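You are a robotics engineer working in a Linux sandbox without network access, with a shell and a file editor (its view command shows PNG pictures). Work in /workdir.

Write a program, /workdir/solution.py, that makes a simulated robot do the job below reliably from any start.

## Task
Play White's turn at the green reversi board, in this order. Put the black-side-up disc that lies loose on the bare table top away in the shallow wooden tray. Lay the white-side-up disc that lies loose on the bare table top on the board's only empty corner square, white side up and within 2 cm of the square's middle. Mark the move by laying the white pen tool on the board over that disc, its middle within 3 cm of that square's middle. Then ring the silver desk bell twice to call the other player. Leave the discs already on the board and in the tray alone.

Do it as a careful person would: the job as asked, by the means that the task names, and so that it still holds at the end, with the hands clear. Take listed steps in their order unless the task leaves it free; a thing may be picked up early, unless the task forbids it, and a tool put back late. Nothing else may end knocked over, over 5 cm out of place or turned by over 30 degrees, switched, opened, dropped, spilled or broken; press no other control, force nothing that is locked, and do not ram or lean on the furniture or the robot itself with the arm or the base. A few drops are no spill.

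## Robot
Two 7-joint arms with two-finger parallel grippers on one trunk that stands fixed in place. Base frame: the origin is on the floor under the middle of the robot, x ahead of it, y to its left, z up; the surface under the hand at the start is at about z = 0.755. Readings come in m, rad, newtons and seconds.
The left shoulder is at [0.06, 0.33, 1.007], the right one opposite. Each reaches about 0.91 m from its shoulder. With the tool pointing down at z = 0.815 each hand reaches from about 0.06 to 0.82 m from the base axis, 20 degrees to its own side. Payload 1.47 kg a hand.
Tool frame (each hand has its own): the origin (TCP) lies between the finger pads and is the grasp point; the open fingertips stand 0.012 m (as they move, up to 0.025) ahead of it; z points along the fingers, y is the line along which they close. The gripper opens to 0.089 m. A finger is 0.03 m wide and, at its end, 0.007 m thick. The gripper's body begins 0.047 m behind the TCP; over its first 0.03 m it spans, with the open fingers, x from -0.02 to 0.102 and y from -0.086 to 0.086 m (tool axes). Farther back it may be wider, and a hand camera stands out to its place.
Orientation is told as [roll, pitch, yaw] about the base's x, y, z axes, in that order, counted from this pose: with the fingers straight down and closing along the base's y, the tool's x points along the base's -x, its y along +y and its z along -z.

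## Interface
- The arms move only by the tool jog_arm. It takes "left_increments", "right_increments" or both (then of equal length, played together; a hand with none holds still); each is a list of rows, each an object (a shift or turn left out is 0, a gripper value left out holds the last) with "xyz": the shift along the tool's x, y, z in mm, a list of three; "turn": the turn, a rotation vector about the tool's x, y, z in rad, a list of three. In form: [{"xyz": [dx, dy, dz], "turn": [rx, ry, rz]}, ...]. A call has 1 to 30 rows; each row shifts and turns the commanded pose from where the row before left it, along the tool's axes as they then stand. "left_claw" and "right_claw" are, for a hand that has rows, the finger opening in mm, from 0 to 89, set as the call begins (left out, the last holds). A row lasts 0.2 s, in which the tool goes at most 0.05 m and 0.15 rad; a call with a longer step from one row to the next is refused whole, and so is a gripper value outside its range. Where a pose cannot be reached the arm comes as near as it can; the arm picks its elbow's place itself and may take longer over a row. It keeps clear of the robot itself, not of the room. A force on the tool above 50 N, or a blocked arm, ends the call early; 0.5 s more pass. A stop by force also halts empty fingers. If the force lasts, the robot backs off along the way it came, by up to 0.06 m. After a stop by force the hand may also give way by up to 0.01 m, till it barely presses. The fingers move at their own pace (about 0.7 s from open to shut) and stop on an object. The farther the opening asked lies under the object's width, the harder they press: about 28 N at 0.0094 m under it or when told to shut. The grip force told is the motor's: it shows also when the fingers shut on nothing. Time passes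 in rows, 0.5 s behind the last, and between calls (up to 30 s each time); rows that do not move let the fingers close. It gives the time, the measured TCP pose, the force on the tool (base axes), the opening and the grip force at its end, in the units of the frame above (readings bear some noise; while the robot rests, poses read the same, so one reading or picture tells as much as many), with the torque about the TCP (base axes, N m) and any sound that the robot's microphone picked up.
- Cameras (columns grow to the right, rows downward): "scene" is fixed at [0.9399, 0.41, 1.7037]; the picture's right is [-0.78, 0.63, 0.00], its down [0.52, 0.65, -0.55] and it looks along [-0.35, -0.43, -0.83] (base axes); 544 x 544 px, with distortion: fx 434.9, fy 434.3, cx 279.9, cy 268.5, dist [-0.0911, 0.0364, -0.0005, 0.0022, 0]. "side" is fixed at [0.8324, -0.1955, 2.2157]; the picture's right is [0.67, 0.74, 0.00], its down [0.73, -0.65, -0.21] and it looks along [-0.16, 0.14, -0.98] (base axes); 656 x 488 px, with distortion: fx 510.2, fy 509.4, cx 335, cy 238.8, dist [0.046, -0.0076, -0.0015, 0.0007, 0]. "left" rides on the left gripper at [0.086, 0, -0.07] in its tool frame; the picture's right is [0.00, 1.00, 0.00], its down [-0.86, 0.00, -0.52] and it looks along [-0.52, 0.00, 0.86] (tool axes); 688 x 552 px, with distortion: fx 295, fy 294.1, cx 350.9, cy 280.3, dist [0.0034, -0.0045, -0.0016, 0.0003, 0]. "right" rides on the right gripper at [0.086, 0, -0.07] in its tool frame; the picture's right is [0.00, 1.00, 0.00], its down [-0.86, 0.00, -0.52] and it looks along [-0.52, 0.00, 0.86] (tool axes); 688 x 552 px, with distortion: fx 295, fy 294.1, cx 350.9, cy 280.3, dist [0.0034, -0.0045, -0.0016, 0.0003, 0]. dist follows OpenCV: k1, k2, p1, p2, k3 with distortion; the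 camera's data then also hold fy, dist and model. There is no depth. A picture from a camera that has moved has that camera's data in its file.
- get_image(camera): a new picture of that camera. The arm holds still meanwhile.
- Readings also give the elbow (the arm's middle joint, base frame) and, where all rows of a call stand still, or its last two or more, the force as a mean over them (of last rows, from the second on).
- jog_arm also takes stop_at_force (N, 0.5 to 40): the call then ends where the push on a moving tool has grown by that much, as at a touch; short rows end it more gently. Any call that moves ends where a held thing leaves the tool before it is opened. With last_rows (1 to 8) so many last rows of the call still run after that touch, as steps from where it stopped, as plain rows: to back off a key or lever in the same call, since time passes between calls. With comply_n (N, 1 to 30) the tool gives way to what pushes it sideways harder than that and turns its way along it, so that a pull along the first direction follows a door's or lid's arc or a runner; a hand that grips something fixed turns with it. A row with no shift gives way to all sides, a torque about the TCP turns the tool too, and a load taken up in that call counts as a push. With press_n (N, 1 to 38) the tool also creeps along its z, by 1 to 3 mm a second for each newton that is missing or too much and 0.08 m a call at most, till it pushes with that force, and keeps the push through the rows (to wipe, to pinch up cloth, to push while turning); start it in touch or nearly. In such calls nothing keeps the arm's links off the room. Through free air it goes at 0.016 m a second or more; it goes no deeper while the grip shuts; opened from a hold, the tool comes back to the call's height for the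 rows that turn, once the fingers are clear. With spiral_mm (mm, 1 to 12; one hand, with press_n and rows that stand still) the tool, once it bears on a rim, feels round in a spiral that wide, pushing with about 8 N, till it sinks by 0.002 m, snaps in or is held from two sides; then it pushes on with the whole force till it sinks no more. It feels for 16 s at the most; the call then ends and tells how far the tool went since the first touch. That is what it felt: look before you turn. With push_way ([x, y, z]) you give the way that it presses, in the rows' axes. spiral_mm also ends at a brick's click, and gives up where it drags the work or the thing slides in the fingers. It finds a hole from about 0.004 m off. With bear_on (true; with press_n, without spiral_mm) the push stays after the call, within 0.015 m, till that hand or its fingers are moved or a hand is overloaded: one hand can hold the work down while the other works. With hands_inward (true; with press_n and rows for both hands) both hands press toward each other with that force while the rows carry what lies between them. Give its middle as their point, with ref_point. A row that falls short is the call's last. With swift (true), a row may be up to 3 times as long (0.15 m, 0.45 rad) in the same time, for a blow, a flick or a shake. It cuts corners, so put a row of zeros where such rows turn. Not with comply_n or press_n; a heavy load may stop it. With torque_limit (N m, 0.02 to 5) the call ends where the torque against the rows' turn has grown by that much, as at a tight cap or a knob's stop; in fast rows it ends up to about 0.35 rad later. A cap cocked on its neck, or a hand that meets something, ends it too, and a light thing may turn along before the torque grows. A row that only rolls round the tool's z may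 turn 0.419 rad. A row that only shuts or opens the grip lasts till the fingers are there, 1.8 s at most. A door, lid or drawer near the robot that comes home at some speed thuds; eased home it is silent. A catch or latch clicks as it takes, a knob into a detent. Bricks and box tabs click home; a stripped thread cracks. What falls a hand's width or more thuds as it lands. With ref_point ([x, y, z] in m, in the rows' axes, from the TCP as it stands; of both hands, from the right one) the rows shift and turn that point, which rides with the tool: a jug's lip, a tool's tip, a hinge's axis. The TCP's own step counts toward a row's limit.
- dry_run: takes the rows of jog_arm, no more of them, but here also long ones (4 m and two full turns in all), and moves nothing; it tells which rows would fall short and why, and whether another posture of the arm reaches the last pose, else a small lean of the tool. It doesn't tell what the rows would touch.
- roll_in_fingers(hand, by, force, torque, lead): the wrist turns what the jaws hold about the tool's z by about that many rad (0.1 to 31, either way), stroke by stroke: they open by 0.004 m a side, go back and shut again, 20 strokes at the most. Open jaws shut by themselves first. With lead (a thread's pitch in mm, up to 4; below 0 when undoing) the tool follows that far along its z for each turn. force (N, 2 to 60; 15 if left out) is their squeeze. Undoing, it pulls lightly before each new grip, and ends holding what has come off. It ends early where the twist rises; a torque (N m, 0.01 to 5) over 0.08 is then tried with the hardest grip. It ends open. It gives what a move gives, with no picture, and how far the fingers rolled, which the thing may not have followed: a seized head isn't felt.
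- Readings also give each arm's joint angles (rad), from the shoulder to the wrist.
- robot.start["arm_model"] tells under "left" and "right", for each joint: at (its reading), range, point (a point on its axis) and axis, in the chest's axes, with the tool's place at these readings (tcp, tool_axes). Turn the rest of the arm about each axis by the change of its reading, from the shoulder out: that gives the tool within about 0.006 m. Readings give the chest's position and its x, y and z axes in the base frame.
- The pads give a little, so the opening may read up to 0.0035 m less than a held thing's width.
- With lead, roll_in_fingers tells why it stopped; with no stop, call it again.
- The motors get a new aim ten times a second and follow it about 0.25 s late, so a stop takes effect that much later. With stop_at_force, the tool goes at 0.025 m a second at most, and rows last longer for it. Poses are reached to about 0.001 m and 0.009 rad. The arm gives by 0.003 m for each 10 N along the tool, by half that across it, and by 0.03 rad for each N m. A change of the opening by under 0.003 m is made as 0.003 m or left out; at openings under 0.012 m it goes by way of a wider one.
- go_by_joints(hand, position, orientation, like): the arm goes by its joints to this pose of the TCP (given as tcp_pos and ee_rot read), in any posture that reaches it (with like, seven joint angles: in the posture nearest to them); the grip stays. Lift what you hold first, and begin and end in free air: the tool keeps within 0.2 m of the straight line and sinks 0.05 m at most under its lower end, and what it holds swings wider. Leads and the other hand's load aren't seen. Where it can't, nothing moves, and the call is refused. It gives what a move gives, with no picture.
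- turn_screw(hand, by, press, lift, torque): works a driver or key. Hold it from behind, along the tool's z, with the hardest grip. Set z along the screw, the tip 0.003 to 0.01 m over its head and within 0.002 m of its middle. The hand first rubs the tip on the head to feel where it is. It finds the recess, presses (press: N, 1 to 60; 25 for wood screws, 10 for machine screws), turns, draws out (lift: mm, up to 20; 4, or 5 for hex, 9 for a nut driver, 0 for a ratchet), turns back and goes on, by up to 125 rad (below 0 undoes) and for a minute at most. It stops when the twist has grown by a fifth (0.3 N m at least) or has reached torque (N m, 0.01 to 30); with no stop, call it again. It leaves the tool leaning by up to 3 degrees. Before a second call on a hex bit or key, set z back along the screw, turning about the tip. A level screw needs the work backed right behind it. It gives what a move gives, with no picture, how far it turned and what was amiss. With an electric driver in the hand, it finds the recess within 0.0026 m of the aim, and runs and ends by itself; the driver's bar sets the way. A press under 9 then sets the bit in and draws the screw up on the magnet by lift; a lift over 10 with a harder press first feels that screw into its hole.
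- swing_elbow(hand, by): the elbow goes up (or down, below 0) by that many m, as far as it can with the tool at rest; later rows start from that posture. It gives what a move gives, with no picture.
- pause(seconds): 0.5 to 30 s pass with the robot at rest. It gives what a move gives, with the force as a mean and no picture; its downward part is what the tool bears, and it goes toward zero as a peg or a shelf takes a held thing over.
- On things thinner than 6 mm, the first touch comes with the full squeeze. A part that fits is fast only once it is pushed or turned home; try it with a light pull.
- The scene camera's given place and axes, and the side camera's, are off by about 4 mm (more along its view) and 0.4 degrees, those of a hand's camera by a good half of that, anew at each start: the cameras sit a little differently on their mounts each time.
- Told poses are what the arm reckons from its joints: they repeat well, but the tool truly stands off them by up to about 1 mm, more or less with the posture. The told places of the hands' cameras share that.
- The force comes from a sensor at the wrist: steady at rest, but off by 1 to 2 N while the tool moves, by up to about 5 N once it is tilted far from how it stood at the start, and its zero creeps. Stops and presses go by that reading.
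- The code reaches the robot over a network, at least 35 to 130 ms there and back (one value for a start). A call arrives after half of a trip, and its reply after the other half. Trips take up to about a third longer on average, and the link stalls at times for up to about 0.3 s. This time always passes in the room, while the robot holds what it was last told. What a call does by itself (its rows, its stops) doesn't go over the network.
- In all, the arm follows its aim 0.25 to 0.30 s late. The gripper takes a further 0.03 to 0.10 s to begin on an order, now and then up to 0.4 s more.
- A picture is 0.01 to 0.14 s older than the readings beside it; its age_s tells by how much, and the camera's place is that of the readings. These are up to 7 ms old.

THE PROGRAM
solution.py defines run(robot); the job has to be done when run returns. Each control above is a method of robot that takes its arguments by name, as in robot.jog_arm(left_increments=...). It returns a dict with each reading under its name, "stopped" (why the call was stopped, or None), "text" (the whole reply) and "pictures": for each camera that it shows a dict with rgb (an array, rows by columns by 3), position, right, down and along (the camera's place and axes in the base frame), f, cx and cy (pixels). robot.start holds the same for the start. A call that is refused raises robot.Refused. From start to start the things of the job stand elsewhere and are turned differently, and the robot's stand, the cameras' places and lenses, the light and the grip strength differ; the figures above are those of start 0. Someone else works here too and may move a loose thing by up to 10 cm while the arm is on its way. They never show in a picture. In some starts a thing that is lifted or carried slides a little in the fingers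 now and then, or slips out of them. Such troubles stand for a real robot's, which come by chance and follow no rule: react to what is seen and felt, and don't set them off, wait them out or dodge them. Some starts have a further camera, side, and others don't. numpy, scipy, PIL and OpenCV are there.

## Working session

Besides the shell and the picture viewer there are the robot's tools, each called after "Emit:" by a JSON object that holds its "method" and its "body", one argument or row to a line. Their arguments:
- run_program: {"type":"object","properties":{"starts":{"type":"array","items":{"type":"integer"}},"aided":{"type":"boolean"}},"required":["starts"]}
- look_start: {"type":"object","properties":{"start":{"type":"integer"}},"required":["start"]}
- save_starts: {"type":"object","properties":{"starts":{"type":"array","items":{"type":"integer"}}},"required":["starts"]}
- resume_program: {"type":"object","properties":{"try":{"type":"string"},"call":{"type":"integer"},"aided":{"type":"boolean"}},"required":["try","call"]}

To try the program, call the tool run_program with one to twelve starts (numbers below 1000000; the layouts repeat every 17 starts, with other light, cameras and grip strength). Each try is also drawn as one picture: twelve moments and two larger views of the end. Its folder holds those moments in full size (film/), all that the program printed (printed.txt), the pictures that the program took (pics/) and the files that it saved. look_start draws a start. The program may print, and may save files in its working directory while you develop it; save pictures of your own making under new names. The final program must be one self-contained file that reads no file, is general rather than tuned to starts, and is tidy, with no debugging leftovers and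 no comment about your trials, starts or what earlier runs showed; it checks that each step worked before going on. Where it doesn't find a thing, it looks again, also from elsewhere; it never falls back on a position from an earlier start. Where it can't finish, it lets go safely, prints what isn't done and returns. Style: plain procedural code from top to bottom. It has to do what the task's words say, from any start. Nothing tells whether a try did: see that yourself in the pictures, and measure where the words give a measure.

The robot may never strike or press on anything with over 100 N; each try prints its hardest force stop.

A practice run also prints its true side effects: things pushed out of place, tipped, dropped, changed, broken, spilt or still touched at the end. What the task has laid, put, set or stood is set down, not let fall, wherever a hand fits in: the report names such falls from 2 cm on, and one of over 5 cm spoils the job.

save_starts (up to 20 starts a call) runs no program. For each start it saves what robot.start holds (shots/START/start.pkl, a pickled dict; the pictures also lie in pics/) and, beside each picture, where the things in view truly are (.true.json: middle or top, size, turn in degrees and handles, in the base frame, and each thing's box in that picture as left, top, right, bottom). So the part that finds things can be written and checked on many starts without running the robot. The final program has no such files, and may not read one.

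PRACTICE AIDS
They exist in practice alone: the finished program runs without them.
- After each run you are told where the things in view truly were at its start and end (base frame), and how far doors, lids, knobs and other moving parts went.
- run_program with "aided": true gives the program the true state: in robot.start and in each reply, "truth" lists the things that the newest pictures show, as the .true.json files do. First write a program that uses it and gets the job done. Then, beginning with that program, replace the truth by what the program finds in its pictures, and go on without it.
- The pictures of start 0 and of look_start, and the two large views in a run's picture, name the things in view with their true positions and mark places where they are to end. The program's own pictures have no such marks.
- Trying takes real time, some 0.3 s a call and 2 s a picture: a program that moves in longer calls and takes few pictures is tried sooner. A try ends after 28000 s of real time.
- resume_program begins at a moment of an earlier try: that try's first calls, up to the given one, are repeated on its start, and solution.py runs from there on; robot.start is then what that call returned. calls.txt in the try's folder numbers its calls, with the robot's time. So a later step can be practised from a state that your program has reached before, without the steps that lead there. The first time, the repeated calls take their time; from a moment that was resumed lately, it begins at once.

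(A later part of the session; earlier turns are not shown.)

```bash
cd /workdir; ls; wc -l dev/main.py; sed -n 1,400p dev/main.py
```

```text
dev
m0.png
m1.png
m2.png
pics
runs
shots
solution.py
start0
summ.py
v.png
1100 dev/main.py
"""Plays White's turn at the reversi board: black disc, white disc, pen tool, desk bell.

Things are spotted in top views made from the cameras' pictures, measured from straight
above with a hand's camera, and picked up and set down by touch. A thing is a dict with its
kind, its middle (on the surface that it lies on) and its yaw. A pose is the TCP's place
followed by roll, pitch and yaw. Lengths are in metres, angles in radians.
"""
import cv2
import numpy as np
from scipy import ndimage, optimize, special
from scipy.spatial.transform import Rotation

# The things.
DISC_RADIUS, DISC_THICK = 0.017, 0.0064
SQUARE, FELT_HALF, WELL_HALF, BOARD_HALF, STAND_HALF = 0.042, 0.171, 0.173, 0.196, 0.264
STAND_HEIGHT, FELT_HEIGHT, RIM_HEIGHT = 0.031, 0.0535, 0.0595
TRAY_HALF, TRAY_INNER_HALF = np.array([0.080, 0.0475]), np.array([0.0755, 0.043])
TRAY_HEIGHT, TRAY_FLOOR = 0.018, 0.005
PEN_BODY_HALF, PEN_WIDTH, PEN_THICK = 0.047, 0.0125, 0.0114
PEN_BALANCE, PEN_MIDDLE = 0.009, 0.0205  # from the middle of the white body toward the tip
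BELL_RADIUS, BELL_DOME, BELL_HEIGHT = 0.0425, 0.045, 0.063
WIDTHS = {'black': 2 * DISC_RADIUS, 'white': 2 * DISC_RADIUS, 'pen': PEN_WIDTH}
OTHER_SIDE = {'black': 'white', 'white': 'black'}
NAMES = {'black': 'black disc', 'white': 'white disc', 'pen': 'pen tool', 'tray': 'tray',
         'bell': 'bell', 'board': "board's empty corner"}

# The robot.
SIDES = {'left': 1, 'right': -1}
SHOULDERS = {hand: np.array([0.06, 0.33 * side, 1.007]) for hand, side in SIDES.items()}
PARKING = {hand: np.array([0.34, 0.52 * side, 0.98]) for hand, side in SIDES.items()}
TOOL_DOWN = np.diag([-1.0, 1.0, -1.0])
FINGER_HALF_WIDTH, FINGER_THICK, WIDE_OPEN, CAMERA_BEHIND = 0.015, 0.007, 0.089, 0.086
REACH, WRIST_RANGE = 0.68, 2.6
CROSSING = 0.2  # how far past the middle a hand may work and stay clear of the parked other one
START_SURFACE = 0.755

# The way of working.
LOOK_HEIGHT, LOOK_AHEAD = 0.22, 0.06
GRASP_GAP, CARRY_GAP, RELEASE, TOUCH_FORCE = 0.008, 0.016, 0.005, 3
WORKSPACE_MIDDLE, WORKSPACE_HALF = np.array([0.57, 0.0]), np.array([0.45, 0.66])
VANTAGE_POINTS = [(0.40, 0.0), (0.62, -0.2), (0.62, 0.2), (0.35, 0.3), (0.35, -0.3)]
MEETING_PLACE, MEETING_HEIGHT = (0.40, 0.0), 0.18
MOST_SWELL = 0.001
TRIES = 10

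UP = np.array([0.0, 0.0, 1.0])


# ---------------------------------------------------------------- geometry

def heading(angle):
    """Level unit vector(s) at this angle from the base's x."""
    return np.stack([np.cos(angle), np.sin(angle), np.zeros_like(angle)], -1)


def about_z(angle):
    return Rotation.from_euler('z', angle).as_matrix()


def wrapped(angle):
    return (angle + np.pi) % (2 * np.pi) - np.pi


def at_height(point, z):
    return np.array([point[0], point[1], z])


def apart(a, b):
    """Distance between points, seen from above."""
    return np.hypot(a[..., 0] - b[..., 0], a[..., 1] - b[..., 1])


def local(thing, points):
    """Points in the axes of a thing."""
    return (points - thing['middle']) @ about_z(thing['yaw'])


def placed(thing, points):
    """Points that are given in the axes of a thing, in the base frame."""
    return thing['middle'] + np.asarray(points) @ about_z(thing['yaw']).T


def within(thing, half, points):
    """Which points lie in a rectangle round a thing's middle."""
    return np.all(np.abs(local(thing, points)[..., :2]) < half, axis=-1)


def grid(middle, z, half, step, yaw=0.0):
    """Level lattice of points round a middle."""
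    counts = np.round(np.broadcast_to(half, 2) / step)
    a, b = np.meshgrid(*[np.arange(-count, count + 1) * step for count in counts], indexing='ij')
    return at_height(middle, z) + a[..., None] * heading(yaw) + b[..., None] * heading(yaw + np.pi / 2)


def circle(radius, count):
    """Outline of a circle: points and outward normals."""
    normals = heading(np.arange(count) * 2 * np.pi / count)
    return radius * normals, normals


def rectangle(half, counts, span):
    """Outline of a rectangle, over that share of each side: points and outward normals."""
    points, normals = [], []
    for axis in (0, 1):
        for sign in (-1, 1):
            for share in ((np.arange(counts[axis]) + 0.5) / counts[axis] * 2 - 1) * span:
                normals.append(sign * np.eye(3)[axis])
                points.append(normals[-1] * half[axis] + np.eye(3)[1 - axis] * share * half[1 - axis])
    return np.array(points), np.array(normals)


# ---------------------------------------------------------------- pictures

def project(view, points):
    """Columns and rows at which a camera sees points; far off the picture if it doesn't."""
    ray = points - view['position']
    depth = np.maximum(ray @ view['along'], 1e-3)
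    x = np.clip(ray @ view['right'] / depth, -1.6, 1.6)
    y = np.clip(ray @ view['down'] / depth, -1.6, 1.6)
    k1, k2, p1, p2, k3 = view.get('dist', np.zeros(5))
    r2 = x * x + y * y
    gain = 1 + np.clip(r2 * (k1 + r2 * (k2 + r2 * k3)), -0.25, 0.25)
    column = view['cx'] + view['f'] * (x * gain + 2 * p1 * x * y + p2 * (r2 + 2 * x * x))
    row = view['cy'] + view.get('fy', view['f']) * (y * gain + p1 * (r2 + 2 * y * y) + 2 * p2 * x * y)
    return column, row


def on_level(view, point, z):
    """Where the line of sight through a point meets the level z."""
    ray = point - view['position']
    return at_height(view['position'] + ray * (z - view['position'][2]) / ray[2], z)


def make_view(picture, hidden):
    """A picture with the colour measures that the finders use; the `hidden` bodies are blanked."""
    view = dict(picture)
    for key in ('position', 'right', 'down', 'along'):
        view[key] = np.array(picture[key], float)
    rgb = cv2.GaussianBlur(np.asarray(picture['rgb'], np.float32), (0, 0), 0.7)
    blank = np.zeros(rgb.shape[:2], np.uint8)
    for corners in hidden:
        if np.any((corners - view['position']) @ view['along'] > 0):
            pixels = np.stack(project(view, corners), -1).round().astype(np.int32)
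            cv2.fillConvexPoly(blank, cv2.convexHull(pixels), 1)
    rgb[blank > 0] = np.nan
    red, green, blue = np.moveaxis(rgb + 12, -1, 0) / 267
    view['pale'] = np.log(blue / red)
    view['orange'] = -view['pale']
    view['felt'] = np.log(green / red * np.minimum(green / blue, 1))
    view['white'] = np.minimum(blue, 1.2 * red) ** 2 / red
    view['black'] = 1 - red
    view['dark'] = -np.minimum(red, 0.4)
    view['bright'] = green
    return view


def sample(view, measure, points):
    """A colour measure at points in space; NaN where they are out of sight."""
    column, row = (np.atleast_2d(c).astype(np.float32) for c in project(view, points))
    values = cv2.remap(np.ascontiguousarray(view[measure]), column, row, cv2.INTER_LINEAR,
                       borderMode=cv2.BORDER_CONSTANT, borderValue=np.nan)
    return values.reshape(points.shape[:-1])


def darkest(view, points):
    """The 'black' measure round each point, so that thin dark lines count in full."""
    return np.fmax.reduce([sample(view, 'black', points + nudge) for nudge in circle(0.0012, 5)[0]])


def typical(values, share=0.5):
    """Quantile of the values that were in sight."""
    values = values[np.isfinite(values)]
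    return float(np.quantile(values, share)) if values.size else np.nan


def shifted(top, offsets, step):
    """For each offset, what a top view shows that far from each of its cells."""
    cells = np.round(offsets[:, :2] / step).astype(int)
    pad = np.abs(cells).max()
    padded = np.pad(top, pad, constant_values=np.nan)
    rows, columns = top.shape
    return np.stack([padded[pad + i:pad + i + rows, pad + j:pad + j + columns] for i, j in cells])


def contrast(top, step, outline, inward, outward, share, yaw=0.0):
    """How much higher a top view is inside an outline than outside; that share may be weaker."""
    points, normals = (part @ about_z(yaw).T for part in outline)
    steps = shifted(top, points - inward * normals, step) - shifted(top, points + outward * normals, step)
    rank = int(share * len(points))
    return np.partition(np.nan_to_num(steps, nan=-1.0), rank, axis=0)[rank]


def fit_outline(view, measure, outline, heights, thing, reach, free_height=False):
    """Slides an upright thing's outline onto the edges at which a colour measure falls outward.

    `heights` are those of the outline on the near and on the far side. The outline may also swell
    a little, as bright things do in a picture. Gives the thing anew, with the share of the outline
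    that lies on a clear edge as its support.
    """
    middle, yaw = thing['middle'].copy(), thing['yaw']
    pixel = np.linalg.norm(middle - view['position']) / view['f']
    for reach in np.maximum(reach * np.array([1, 0.7, 0.45, 0.3, 0.2]), 3 * pixel):
        arms, normals = (part @ about_z(yaw).T for part in outline)
        points = middle + arms
        outward = ((points - view['position']) * normals).sum(1)
        points[:, 2] += np.where(outward < 0, *heights)
        steps = np.arange(-reach - 3 * pixel, reach + 3 * pixel, pixel / 4)
        profiles = sample(view, measure, points[:, None] + steps[:, None] * normals[:, None])
        falls = np.nan_to_num(-4 * ndimage.gaussian_filter1d(profiles, 2.5, axis=1, order=1))
        falls[:, np.abs(steps) > reach] = 0
        gaps, strength = steps[falls.argmax(1)], falls.max(1)
        clear = strength > max(0.25 * np.quantile(strength, 0.6), 0.008)
        depth = view['position'][2] - middle[2]
        rates = np.column_stack([normals[:, :2], np.cross(arms, normals)[:, 2] / 0.1,
                                 outward / depth * free_height])
        weights = trust = clear * strength / (strength.mean() + 1e-9)
        swell = 0.0
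        for spread in np.geomspace(reach, max(reach / 6, 0.5 * pixel), 6):
            change = np.linalg.solve(rates.T @ (weights[:, None] * rates) + 1e-3 * np.eye(4),
                                     rates.T @ (weights * (gaps - swell)))
            misses = gaps - rates @ change
            swell = np.clip(weights @ misses / (weights.sum() + 1e-9), -MOST_SWELL, MOST_SWELL)
            weights = trust / (1 + ((misses - swell) / spread) ** 2) ** 2
        if abs(change[3]) > 0.3 * depth:
            return dict(thing, support=0.0)
        middle += change[[0, 1, 3]]
        yaw += change[2] / 0.1
    return dict(thing, middle=middle, yaw=yaw, support=np.mean(clear & (np.abs(misses - swell) < 1.3 * pixel)))


# ---------------------------------------------------------------- the board

def square_middles(board):
    """The middles of the 8 by 8 squares; the board's x and y lead to the empty corner, the last."""
    return grid(board['middle'], board['middle'][2], 3.5 * SQUARE, SQUARE / 2, board['yaw'])[::2, ::2]


def empty_squares(view, board):
    """For each square, whether its middle shows green."""
    spots = np.vstack([circle(0.005, 4)[0], circle(0.010, 8)[0]]) + DISC_THICK / 2 * UP
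    felt = sample(view, 'felt', square_middles(board).reshape(-1, 1, 3) + spots)
    return (felt > 0.4).mean(1).reshape(8, 8) > 0.6


def felt_rectangle(view, z):
    """The largest green field as a view shows it on the level z: middle, yaw and side lengths."""
    step = 0.003
    points = grid(WORKSPACE_MIDDLE + [0.15, 0], z, WORKSPACE_HALF + [0.15, 0.1], step)
    green, bright = sample(view, 'felt', points) > 0.4, sample(view, 'bright', points)
    green = ndimage.binary_opening(green & (bright > 0.7 * typical(bright[green], 0.6)), np.ones((2, 2)))
    labels, count = ndimage.label(ndimage.maximum_filter(green, 11))
    if not count:
        return None
    largest = 1 + np.argmax(ndimage.sum(green, labels, np.arange(1, count + 1)))
    middle, sides, degrees = cv2.minAreaRect(points[green & (labels == largest)][:, :2].astype(np.float32))
    return at_height(middle, z), np.radians(degrees), np.array(sides) + step


def spot_board(view):
    """The board, if a view shows its whole width in a dark rim, with one empty corner."""
    z = START_SURFACE
    for _ in range(3):
        found = felt_rectangle(view, z)
        if found is None or not 0.24 < found[2].mean() < 0.46:
            return None
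        middle, yaw, sides = found
        middle = view['position'] + (middle - view['position']) * 2 * FELT_HALF / sides.mean()
        z = middle[2]
    board = {'kind': 'board', 'middle': middle, 'yaw': yaw}
    rim = placed(board, rectangle([(WELL_HALF + BOARD_HALF) / 2] * 2, (12, 12), 0.9)[0])
    corners = empty_squares(view, board)[[7, 0, 0, 7], [7, 7, 0, 0]]
    if np.ptp(sides) > 0.02 or not typical(sample(view, 'bright', rim), 0.7) < 0.35 or corners.sum() != 1:
        return None
    board['yaw'] += np.argmax(corners) * np.pi / 2
    return board


def measure_board(view, board):
    """The board anew, from the lines round its empty corner in a close view, or None."""
    pixel = (view['position'][2] - board['middle'][2]) / view['f']
    ridge = cv2.morphologyEx(np.nan_to_num(view['bright']), cv2.MORPH_BLACKHAT, np.ones((5, 5)))
    ridge *= ndimage.binary_erosion(view['felt'] > 0.4, iterations=2)
    across, along = np.meshgrid(np.arange(-1, 4) * SQUARE, np.arange(-SQUARE, 4 * SQUARE, 0.003))
    lines = np.column_stack([across.ravel(), along.ravel(), np.zeros(along.size)])
    lines = np.vstack([lines, lines[:, [1, 0, 2]]])
    pivot = np.array([2.5 * SQUARE, 2.5 * SQUARE, 0])
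    start = placed(board, pivot)
    ray = (view['position'] - start) / (view['position'][2] - start[2])

    def changed(change):
        yaw = board['yaw'] + change[3] / 0.1
        middle = start + [change[0], change[1], 0] + change[2] * 2 * ray - about_z(yaw) @ pivot
        return dict(board, middle=middle, yaw=yaw)

    def misfit(change):
        return -np.nan_to_num(sample(view, 'lines', placed(changed(change), lines))).mean()

    view = dict(view, lines=cv2.GaussianBlur(ridge, (0, 0), 0.002 / pixel))
    shifts = np.arange(-0.018, 0.0181, 0.003)
    best = min((np.array([x, y, z, 0.0]) for x in shifts for y in shifts for z in shifts[::2] * 0.8), key=misfit)
    for blur in (0.002, 0.0007):
        view['lines'] = cv2.GaussianBlur(ridge, (0, 0), blur / pixel)
        options = {'initial_simplex': np.vstack([best, best + blur * np.eye(4)]), 'xatol': 5e-5, 'fatol': 1}
        best = optimize.minimize(misfit, best, method='Nelder-Mead', options=options).x
    board = changed(best)
    edge, normals = rectangle([FELT_HALF] * 2, (16, 16), 1.0)
    near = edge[:, :2].min(1) > 2 * SQUARE
    inside, outside = (sample(view, 'felt', placed(board, (edge + gap * normals)[near])) for gap in (-0.008, 0.012))
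    sharp = misfit(best) < 2 * misfit(best + [0.006, 0.006, 0, 0])
    return board if sharp and typical(inside, 0.6) > 0.4 > typical(outside, 0.8) else None


# ---------------------------------------------------------------- spotting the other things

def disc_score(view, points, step, colour):
    """How much each cell looks like the middle of a disc with that side up (1: clearly)."""
    edge, points = circle(DISC_RADIUS, 16), points + 0.8 * DISC_THICK * UP
    score = contrast(sample(view, colour, points), step, edge, 0.006, 0.008, 0.2)
    if colour == 'black':  # its face may mirror a lamp, its edge stays dark
        score = np.maximum(score, contrast(darkest(view, points), step, edge, 0.001, 0.009, 0.2))
    return score / 0.3


def pen_score(view, points, step):
    """How much each cell looks like the middle of the pen's white body, and at what yaw."""
    top = sample(view, 'white', points + 0.7 * PEN_THICK * UP)
    sides, ends = rectangle([PEN_BODY_HALF, 0.0], (0, 6), 1.0), rectangle([0.04, 0.0], (1, 0), 0.0)
    yaws = np.arange(24) * np.pi / 24
    scores = np.stack([np.minimum(contrast(top, step, sides, 0.0, 0.019, 0.1, yaw),
                                  contrast(top, step, ends, 0.0, 0.042, 0.0, yaw)) for yaw in yaws])
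    return scores.max(0) / 0.2, yaws[scores.argmax(0)]


def tray_score(view, points, step):
    """How much each cell looks like the middle of the tray, and at what yaw."""
    top = sample(view, 'orange', points + 0.6 * TRAY_HEIGHT * UP)
    edge, yaws = rectangle(TRAY_HALF, (4, 6), 0.85), np.arange(18) * np.pi / 18
    scores = np.stack([contrast(top, step, edge, 0.009, 0.016, 0.15, yaw) for yaw in yaws])
    return scores.max(0) / 0.25, yaws[scores.argmax(0)]


def bell_score(view, points, step):
    """How much each cell looks like the bell: a black foot, a band that mirrors the table, a grey dome."""
    def ranked(measure, height, radius):
        ring = shifted(sample(view, measure, points + height * UP), circle(radius, 12)[0], step)
        return np.sort(np.nan_to_num(ring, nan=9.0), axis=0)

    foot = contrast(darkest(view, points + 0.004 * UP), step, circle(BELL_RADIUS, 24), 0.002, 0.012, 0.6)
    wood = ranked('pale', 0.0, BELL_RADIUS + 0.014)[3]
    band = ranked('pale', 0.02, BELL_RADIUS - 0.008)[3] - wood
    dome = ranked('pale', BELL_DOME, 0.015) - wood
    blue = np.maximum(dome[10], ranked('pale', BELL_DOME, 0.028)[10] - wood)
    shine = ranked('bright', BELL_DOME, 0.015)[3]
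    return np.min([foot / 0.25, (0.2 - band) / 0.15, dome[2] / 0.15, (0.95 - blue) / 0.2, shine / 0.15 - 1], axis=0)


def spot(kind, views, points, allowed):
    """Likely places of a thing among a lattice of points, by the votes of the views, the best first."""
    step = apart(points[0, 0], points[0, 1])
    votes, yaws, strongest = np.zeros((3, *points.shape[:2]))
    for view in views:
        if kind == 'pen':
            score, yaw = pen_score(view, points, step)
        elif kind == 'tray':
            score, yaw = tray_score(view, points, step)
        elif kind == 'bell':
            score, yaw = bell_score(view, points, step), 0.0
        else:
            score, yaw = disc_score(view, points, step, kind), 0.0
        score = np.tanh(np.maximum(score, 0))
        votes += ndimage.gaussian_filter(ndimage.maximum_filter(score, 5), 1) + 0.2 * score
        yaws, strongest = np.where(score > strongest, yaw, yaws), np.maximum(score, strongest)
    peaks = (votes == ndimage.maximum_filter(votes, 9)) & (votes > 0.25) & allowed
    return [{'kind': kind, 'middle': points[peaks][i], 'yaw': yaws[peaks][i]} for i in np.argsort(-votes[peaks])]


# ---------------------------------------------------------------- measuring them from close by

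def fit_disc(view, rough, squash=1.0):
    """Fits a disc's face, as a circle or squashed along the disc's x."""
    points, normals = circle(DISC_RADIUS, 48)
    normals = normals / [squash, 1, 1]
    outline = points * [squash, 1, 1], normals / np.linalg.norm(normals, axis=1, keepdims=True)
    fits = [fit_outline(view, measure, outline, (DISC_THICK / 2, DISC_THICK), rough, 0.008)
            for measure in (['dark', 'black'] if rough['kind'] == 'black' else ['white'])]
    return dict(max(fits, key=lambda fit: fit['support']), squash=squash)


def measure_disc(view, rough):
    """The disc from its outline, an oval if it leans, or None if no disc with that side up is there."""
    disc = fit_disc(view, rough)
    if disc['support'] < 0.68:
        ovals = [fit_disc(view, dict(rough, yaw=yaw), 0.78) for yaw in np.arange(4) * np.pi / 4]
        disc = max(ovals, key=lambda oval: oval['support'])
        if disc['support'] < 0.8:
            return None
    ring = circle(1.0, 24)[0] * [disc['squash'], 1, 1]
    edge, face = (placed(disc, radius * ring + DISC_THICK * UP) for radius in (DISC_RADIUS - 0.0015, 0.012))
    dark_edge = typical(darkest(view, edge), 0.4) > np.clip(typical(sample(view, 'black', face)) + 0.1, 0.48, 0.65)
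    if rough['kind'] == 'black':
```

```bash
cd /workdir; sed -n 400,760p dev/main.py
```

```text
    if rough['kind'] == 'black':
        return disc if dark_edge else None
    return disc if not dark_edge and typical(sample(view, 'white', face), 0.2) > 0.4 else None


def measure_pen(view, rough):
    """The pen from the sides and ends of its white body, or None; its x leads to the tip."""
    pen = dict(rough)
    for reach in (0.009, 0.003):
        sides = rectangle([0.9 * PEN_BODY_HALF, PEN_WIDTH / 2], (0, 24), 1.0)
        pen = fit_outline(view, 'white', sides, (0.0, PEN_THICK), pen, reach)
        back = grid(pen['middle'], pen['middle'][2] + PEN_THICK, (0.1, 0.004), 0.001, pen['yaw'])
        strip = sample(view, 'white', back)
        full, partly = ndimage.uniform_filter1d(np.nan_to_num([strip.min(1), strip.max(1)]), 9)
        cells, half = np.arange(60, 141), round(1000 * PEN_BODY_HALF)
        steps = [full[cells + sign * (half - 4)] - full[cells + sign * (half + 4)] for sign in (-1, 1)]
        best = np.argmax(sum(steps) + np.minimum(*steps))
        pen['middle'] = placed(pen, [(cells[best] - 100) / 1000, 0, 0])
    lanes = grid(pen['middle'], pen['middle'][2] + 0.007, (0.04, 0.012), 0.004, pen['yaw'])
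    right, body, left = sample(view, 'white', lanes[:, ::3]).T
    stands_out = typical(body - np.fmax(left, right), 0.6) > 0.2 and typical(sample(view, 'pale', lanes[:, 3])) < 0.25
    if pen['support'] < 0.45 or np.minimum(*steps)[best] < 0.05 or not stands_out:
        return None
    if partly[cells[best] - half - 8] > partly[cells[best] + half + 8]:
        pen['yaw'] += np.pi
    return pen


def measure_tray(view, rough):
    """The tray from the inner edge of its rim, or None."""
    edge = rectangle(TRAY_INNER_HALF, (12, 20), 0.75)
    tray = fit_outline(view, 'orange', edge, (TRAY_HEIGHT, TRAY_HEIGHT), rough, 0.012, free_height=True)
    return tray if tray['support'] > 0.8 and abs(tray['middle'][2] - rough['middle'][2]) < 0.025 else None


def measure_bell(view, rough):
    """The bell from the outline of its foot, or None."""
    bell = fit_outline(view, 'black', circle(BELL_RADIUS, 64), (0.0, 0.004), rough, 0.009)
    return bell if bell['support'] > 0.55 else None


MEASURES = {'black': measure_disc, 'white': measure_disc, 'pen': measure_pen,
            'tray': measure_tray, 'bell': measure_bell}


# ---------------------------------------------------------------- what is known of the table

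def resting_discs(job):
    """The discs that are to stay where they are: on the board, in the tray, or waiting for their step."""
    played = [{'kind': 'played', 'middle': middle} for middle in square_middles(job['board'])[~job['board']['empty']]]
    return played + job.get('tray', {}).get('discs', []) + job['waiting']


def near_any(things, radius, points):
    """Which points lie within a radius of any of these things' middles."""
    near = np.zeros(points.shape[:-1], bool)
    for thing in things:
        near |= apart(points, thing['middle']) < radius
    return near


def ground(job, points):
    """Height of the table, the stand, the board, the tray, their discs or the bell under each point."""
    height = np.zeros(points.shape[:-1])
    if 'bell' in job:
        height[apart(points, job['bell']['middle']) < BELL_RADIUS] = BELL_HEIGHT
    if 'tray' in job:
        height[within(job['tray'], TRAY_HALF, points)] = TRAY_HEIGHT
        height[within(job['tray'], TRAY_INNER_HALF, points)] = TRAY_FLOOR
    for half, level in ((STAND_HALF, STAND_HEIGHT), (BOARD_HALF, RIM_HEIGHT), (WELL_HALF, FELT_HEIGHT)):
        height[within(job['board'], half, points)] = level
    return job['table'] + height + DISC_THICK * near_any(resting_discs(job), DISC_RADIUS, points)


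def level_of(job, thing):
    """Height of the surface that a thing lies or stands on."""
    if thing['kind'] not in WIDTHS:
        return job['table']
    return ground(job, grid(thing['middle'], 0.0, 0.003, 0.003)).max()


def possible(job, kind, points):
    """Which points a thing may be at: on the bare table or, once gripped, anywhere but where a like disc rests."""
    if kind not in WIDTHS:
        return ~within(job['board'], STAND_HALF, points)
    if not job['gripped']:
        return ground(job, points) == job['table']
    alike = [disc for disc in resting_discs(job) if kind in OTHER_SIDE and disc['kind'] in (kind, 'played')]
    return ~near_any(alike, 0.02, points)


def search_area(job, kind, middle, half):
    """A lattice on the surfaces round a middle, and where on it the thing may be."""
    points = grid(middle, job['table'], half, 0.003)
    if kind in WIDTHS:
        points[..., 2] = ndimage.maximum_filter(ground(job, points), 5)
    return points, possible(job, kind, points)


def observe(job, view, rough):
    """The thing that a close view shows at or near a rough place, or None."""
    kind = rough['kind']
    likely = spot(kind, [view], *search_area(job, kind, rough['middle'], 0.2))[:4]
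    for candidate in sorted(likely, key=lambda thing: apart(thing['middle'], rough['middle'])):
        thing = MEASURES[kind](view, candidate)
        if thing is not None and possible(job, kind, thing['middle'][None])[0]:
            return dict(thing, middle=on_level(view, thing['middle'], level_of(job, thing)), view=view)
    return None


def room_map(job, view, middle, level, own=None):
    """A function that gives the least distance of an outline from what stands up from a level.

    What stands up is the known furniture, and whatever doesn't look like the wood round it,
    save for the thing `own`.
    """
    step, half = 0.001, 0.11
    points = grid(middle, level + 0.8 * DISC_THICK, half, step)
    heights, pale = ground(job, points), sample(view, 'pale', points)
    wood = (np.abs(heights - level) < 0.003) & ~within(job['board'], BOARD_HALF, points)
    strange = wood & ((pale > typical(pale[wood], 0.4) + 0.22) | (sample(view, 'black', points) > 0.75))
    if own is not None and own['kind'] == 'pen':
        strange &= ~within(own, (0.1, PEN_WIDTH / 2 + 0.003), points)
    elif own is not None:
        strange &= apart(points, own['middle']) > DISC_RADIUS + 0.003
    blocked = ndimage.binary_opening(strange) | (heights > level + 0.003)
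    blocked[[0, -1], :] = blocked[:, [0, -1]] = True
    room = step * (ndimage.distance_transform_edt(~blocked) - ndimage.distance_transform_edt(blocked))

    def least_room(outlines):
        cells = np.moveaxis(outlines[..., :2] - points[0, 0, :2], -1, 0) / step
        gaps = ndimage.map_coordinates(room, cells, order=1, mode='nearest')
        return -0.0015 * special.logsumexp(-gaps / 0.0015, axis=-1)

    return least_room


def finger_prints(opening):
    """The outer faces of both fingers, seen from above, in the hand's level axes."""
    return rectangle([FINGER_HALF_WIDTH * 7 / 6, opening / 2 + FINGER_THICK], (0, 7), 1.0)[0]


# ---------------------------------------------------------------- moving

def fingertip(opening):
    """How far the fingertips stand ahead of the TCP."""
    return np.interp(opening, [0.0, 0.03, 0.045, 0.055, 0.07, 0.089], [0.025, 0.025, 0.0238, 0.0222, 0.0187, 0.0124])


def tool_axes(pose):
    return Rotation.from_euler('xyz', pose[3:]).as_matrix() @ TOOL_DOWN


def measured_pose(job, hand):
    return np.concatenate([job['now'][hand + '_tcp_pos'], job['now'][hand + '_ee_rot']])


def gripper_bodies(job):
    """Corners of the convex parts of both grippers."""
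    bodies = []
    for hand in SIDES:
        pose, inner = measured_pose(job, hand), job['now'][hand + '_width'] / 2 - 0.001
        tip = fingertip(2 * inner)
        finger = np.array([(0.0, 0.001), (0.009, 0.001), (0.0, -0.045), (0.019, -0.045)]) + (inner, tip)
        link = [(inner, tip - 0.04), (inner + 0.021, tip - 0.036), (0.004, -0.055), (0.07, -0.06)]
        parts = [[(x, sign * y, z) for x in (-0.016, 0.016) for y, z in part]
                 for part in (finger, link) for sign in (-1, 1)]
        parts.append([(x, y, -0.046) for x in (-0.02, 0.028) for y in (-0.08, 0.08)])
        bodies += [pose[:3] + np.array(part) @ tool_axes(pose).T for part in parts]
    return bodies


def follow(job, hand, waypoints, step=0.04, opening=None, **limits):
    """Leads a hand along straight lines through poses; True if it got to the last."""
    path = [job['aim'][hand]]
    for waypoint in waypoints:
        way = waypoint - path[-1]
        count = np.ceil(max(np.linalg.norm(way[:3]) / step, np.abs(way[3:]).sum() / 0.135, 1))
        path += list(np.linspace(path[-1], waypoint, int(count) + 1)[1:])
    if opening is not None:
        limits[hand + '_claw'] = 1000 * opening
    for first in range(1, len(path), 30):
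        rows, pose = [], job['aim'][hand]
        for goal in path[first:first + 30]:
            axes = tool_axes(pose)
            rows.append({'xyz': (1000 * axes.T @ (goal - pose)[:3]).tolist(),
                         'turn': Rotation.from_matrix(axes.T @ tool_axes(goal)).as_rotvec().tolist()})
            pose = goal
        job['now'] = job['robot'].jog_arm(**{hand + '_increments': rows}, **limits)
        job['clicks'] += str(job['now'].get('heard')).count('click')
        miss = wrapped(measured_pose(job, hand) - pose)
        arrived = not job['now']['stopped'] and np.linalg.norm(miss[:3]) < 0.003 and np.abs(miss[3:]).max() < 0.03
        job['aim'][hand] = pose + (0.3 if arrived else 1.0) * miss
        if not arrived:
            return False
    return True


def move(job, hand, position, yaw=None, pitch=0.0, **options):
    yaw = job['aim'][hand][5] if yaw is None else yaw
    return follow(job, hand, [np.array([*position, 0.0, pitch, yaw])], **options)


def grip(job, hand, opening):
    job['now'] = job['robot'].jog_arm(**{hand + '_increments': [{}], hand + '_claw': 1000 * opening})


def holds(job, hand, kind):
    return abs(job['now'][hand + '_width'] - WIDTHS[kind]) < 0.004 and job['now'][hand + '_grip_force'] > 3


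def bearing(hand, position):
    """Direction of a place from a shoulder."""
    return np.arctan2(position[1] - SHOULDERS[hand][1], position[0] - SHOULDERS[hand][0])


def nearer_hand(position):
    return min(SIDES, key=lambda hand: apart(position, SHOULDERS[hand]))


def other_hand(hand):
    return 'left' if hand == 'right' else 'right'


def in_range(hand, points):
    """Which points a hand can work at."""
    return (apart(points, SHOULDERS[hand]) < REACH + 0.14) & (SIDES[hand] * points[..., 1] > -CROSSING)


def wrist_angle(job, hand, position, yaw):
    """About where the arm's last joint would stand with the hand at this place and yaw."""
    aim = job['aim'][hand]
    swing = bearing(hand, position) - bearing(hand, aim)
    return job['now'][hand + '_joint angles'][6] + SIDES[hand] * (yaw - aim[5] - swing)


def unwound(job, hand, position, yaw):
    """This yaw, give or take whole turns, such that the last joint is nearest to its middle."""
    angle = wrist_angle(job, hand, position, yaw)
    return yaw + SIDES[hand] * (wrapped(angle) - angle)


def strain(job, hand, position, yaw):
    """How far beyond its safe range the last joint would stand."""
    return max(abs(wrapped(wrist_angle(job, hand, position, yaw))) - WRIST_RANGE, 0.0)


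def easy_yaw(job, hand, position):
    """The yaw nearest to the present one that leaves the last joint room at this place."""
    yaw = job['aim'][hand][5]
    angle = wrist_angle(job, hand, position, yaw)
    return yaw + SIDES[hand] * (np.clip(angle, 0.3 - WRIST_RANGE, WRIST_RANGE - 0.3) - angle)


def travel(job, hand, position, yaw=None):
    """Goes straight up to where nothing is in the way, then over to a place, opening the hand."""
    aim, clear = job['aim'][hand], min(position[2], job['table'] + LOOK_HEIGHT)
    if aim[2] < clear - 0.02:
        move(job, hand, at_height(aim, clear), pitch=aim[4])
    yaw = easy_yaw(job, hand, position) if yaw is None else unwound(job, hand, position, yaw)
    move(job, hand, position, yaw, opening=WIDE_OPEN)


def park(job, hand):
    if np.linalg.norm(job['aim'][hand][:3] - PARKING[hand]) > 0.01:
        travel(job, hand, PARKING[hand])


# ---------------------------------------------------------------- looking

def take_view(job, camera):
    picture = job['robot'].get_image(camera=camera)['pictures'][camera]
    if camera in job['offsets']:
        offset = about_z(job['aim'][camera][5]) @ job['offsets'][camera]
        picture = dict(picture, position=picture['position'] + offset)
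    return make_view(picture, gripper_bodies(job))


def look_down(job, hand, point, yaw=None):
    """A view of a point from nearly straight above, with the other hand out of the way."""
    park(job, other_hand(hand))
    if yaw is None:
        far = apart(point, SHOULDERS[hand]) > REACH - 0.03
        yaw = bearing(hand, point) + np.pi if far else easy_yaw(job, hand, point)
    position = at_height(point, job['table'] + LOOK_HEIGHT) + (CAMERA_BEHIND - LOOK_AHEAD) * heading(yaw)
    position -= max(apart(position, SHOULDERS[hand]) - REACH, 0) * heading(bearing(hand, position))
    travel(job, hand, position, yaw)
    return take_view(job, hand)


def wide_views(job, anew=False):
    """Yields sets of views: the first pictures (unless anew), new ones with the hands parked, then from elsewhere."""
    if not anew:
        yield job['first views']
    for hand in SIDES:
        park(job, hand)
    yield [take_view(job, camera) for camera in job['robot'].start['pictures']]
    for point in np.array(VANTAGE_POINTS):
        hand = nearer_hand(point)
        park(job, other_hand(hand))
        views = []
        for turn in (-2.0, 0.0, 2.0):
            position = at_height(point, job['table'] + LOOK_HEIGHT + 0.08)
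            travel(job, hand, position, bearing(hand, point) + np.pi + turn)
            views.append(take_view(job, hand))
        yield views


def inspect(job, hand, rough, yaw=None):
    """Looks down at a thing, following it, till it is seen twice at one place; None if it isn't."""
    hand = hand or nearer_hand(rough['middle'])
    for _ in range(TRIES):
        if not in_range(hand, rough['middle']):
            break
        thing = observe(job, look_down(job, hand, rough['middle'], yaw), rough)
        if thing is None or 'view' in rough and apart(thing['middle'], rough['middle']) < 0.002:
            return thing
        rough = thing
    return None


def likely_places(job, kinds, hand, near):
    """Yields rough things to inspect, the likeliest first, looking farther afield as it goes on."""
    if near is not None:
        yield from ({'kind': kind, 'middle': near} for kind in kinds)
    for views in wide_views(job, anew=near is not None):
        for kind in kinds:
            points, allowed = search_area(job, kind, WORKSPACE_MIDDLE, WORKSPACE_HALF)
            allowed &= np.any([in_range(one, points) for one in ([hand] if hand else SIDES)], axis=0)
            yield from spot(kind, views, points, allowed)[:3]


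def find(job, kind, hand=None, near=None):
    """Finds and measures a thing: near a place if one is given, else or then all over the table.

    A disc that has been gripped may have fallen, so it is also looked for with its other side up.
    """
    kinds = [kind, OTHER_SIDE[kind]] if kind in OTHER_SIDE and job['gripped'] else [kind]
    for rough in likely_places(job, kinds, hand, near):
        thing = inspect(job, hand, rough)
        if thing is not None:
            return thing
    raise RuntimeError(f'the {NAMES[kind]} was not found')


def calibrate(job, hand, thing):
    """Notes how far a hand's camera sits off its told place, from opposite views of a thing at rest."""
    yaw = job['aim'][hand][5]
    angle = wrist_angle(job, hand, thing['middle'], yaw)
    yaw += SIDES[hand] * (np.copysign(np.pi / 2, angle) - angle)
    seen = [inspect(job, hand, thing, yaw + turn) for turn in (0, np.pi, 0)]
    if None not in seen:
        first, opposite, last = (one['middle'] for one in seen)
        if apart(first, last) < 0.002 and apart(first, opposite) < 0.025:
            job['offsets'][hand] = at_height(opposite - first, 0.0) / 2 @ about_z(yaw)


def find_board(job):
    """Finds the board, measures it at its empty corner and notes which squares are empty."""
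    for views in wide_views(job):
        spotted = [(view, spot_board(view)) for view in views]
```

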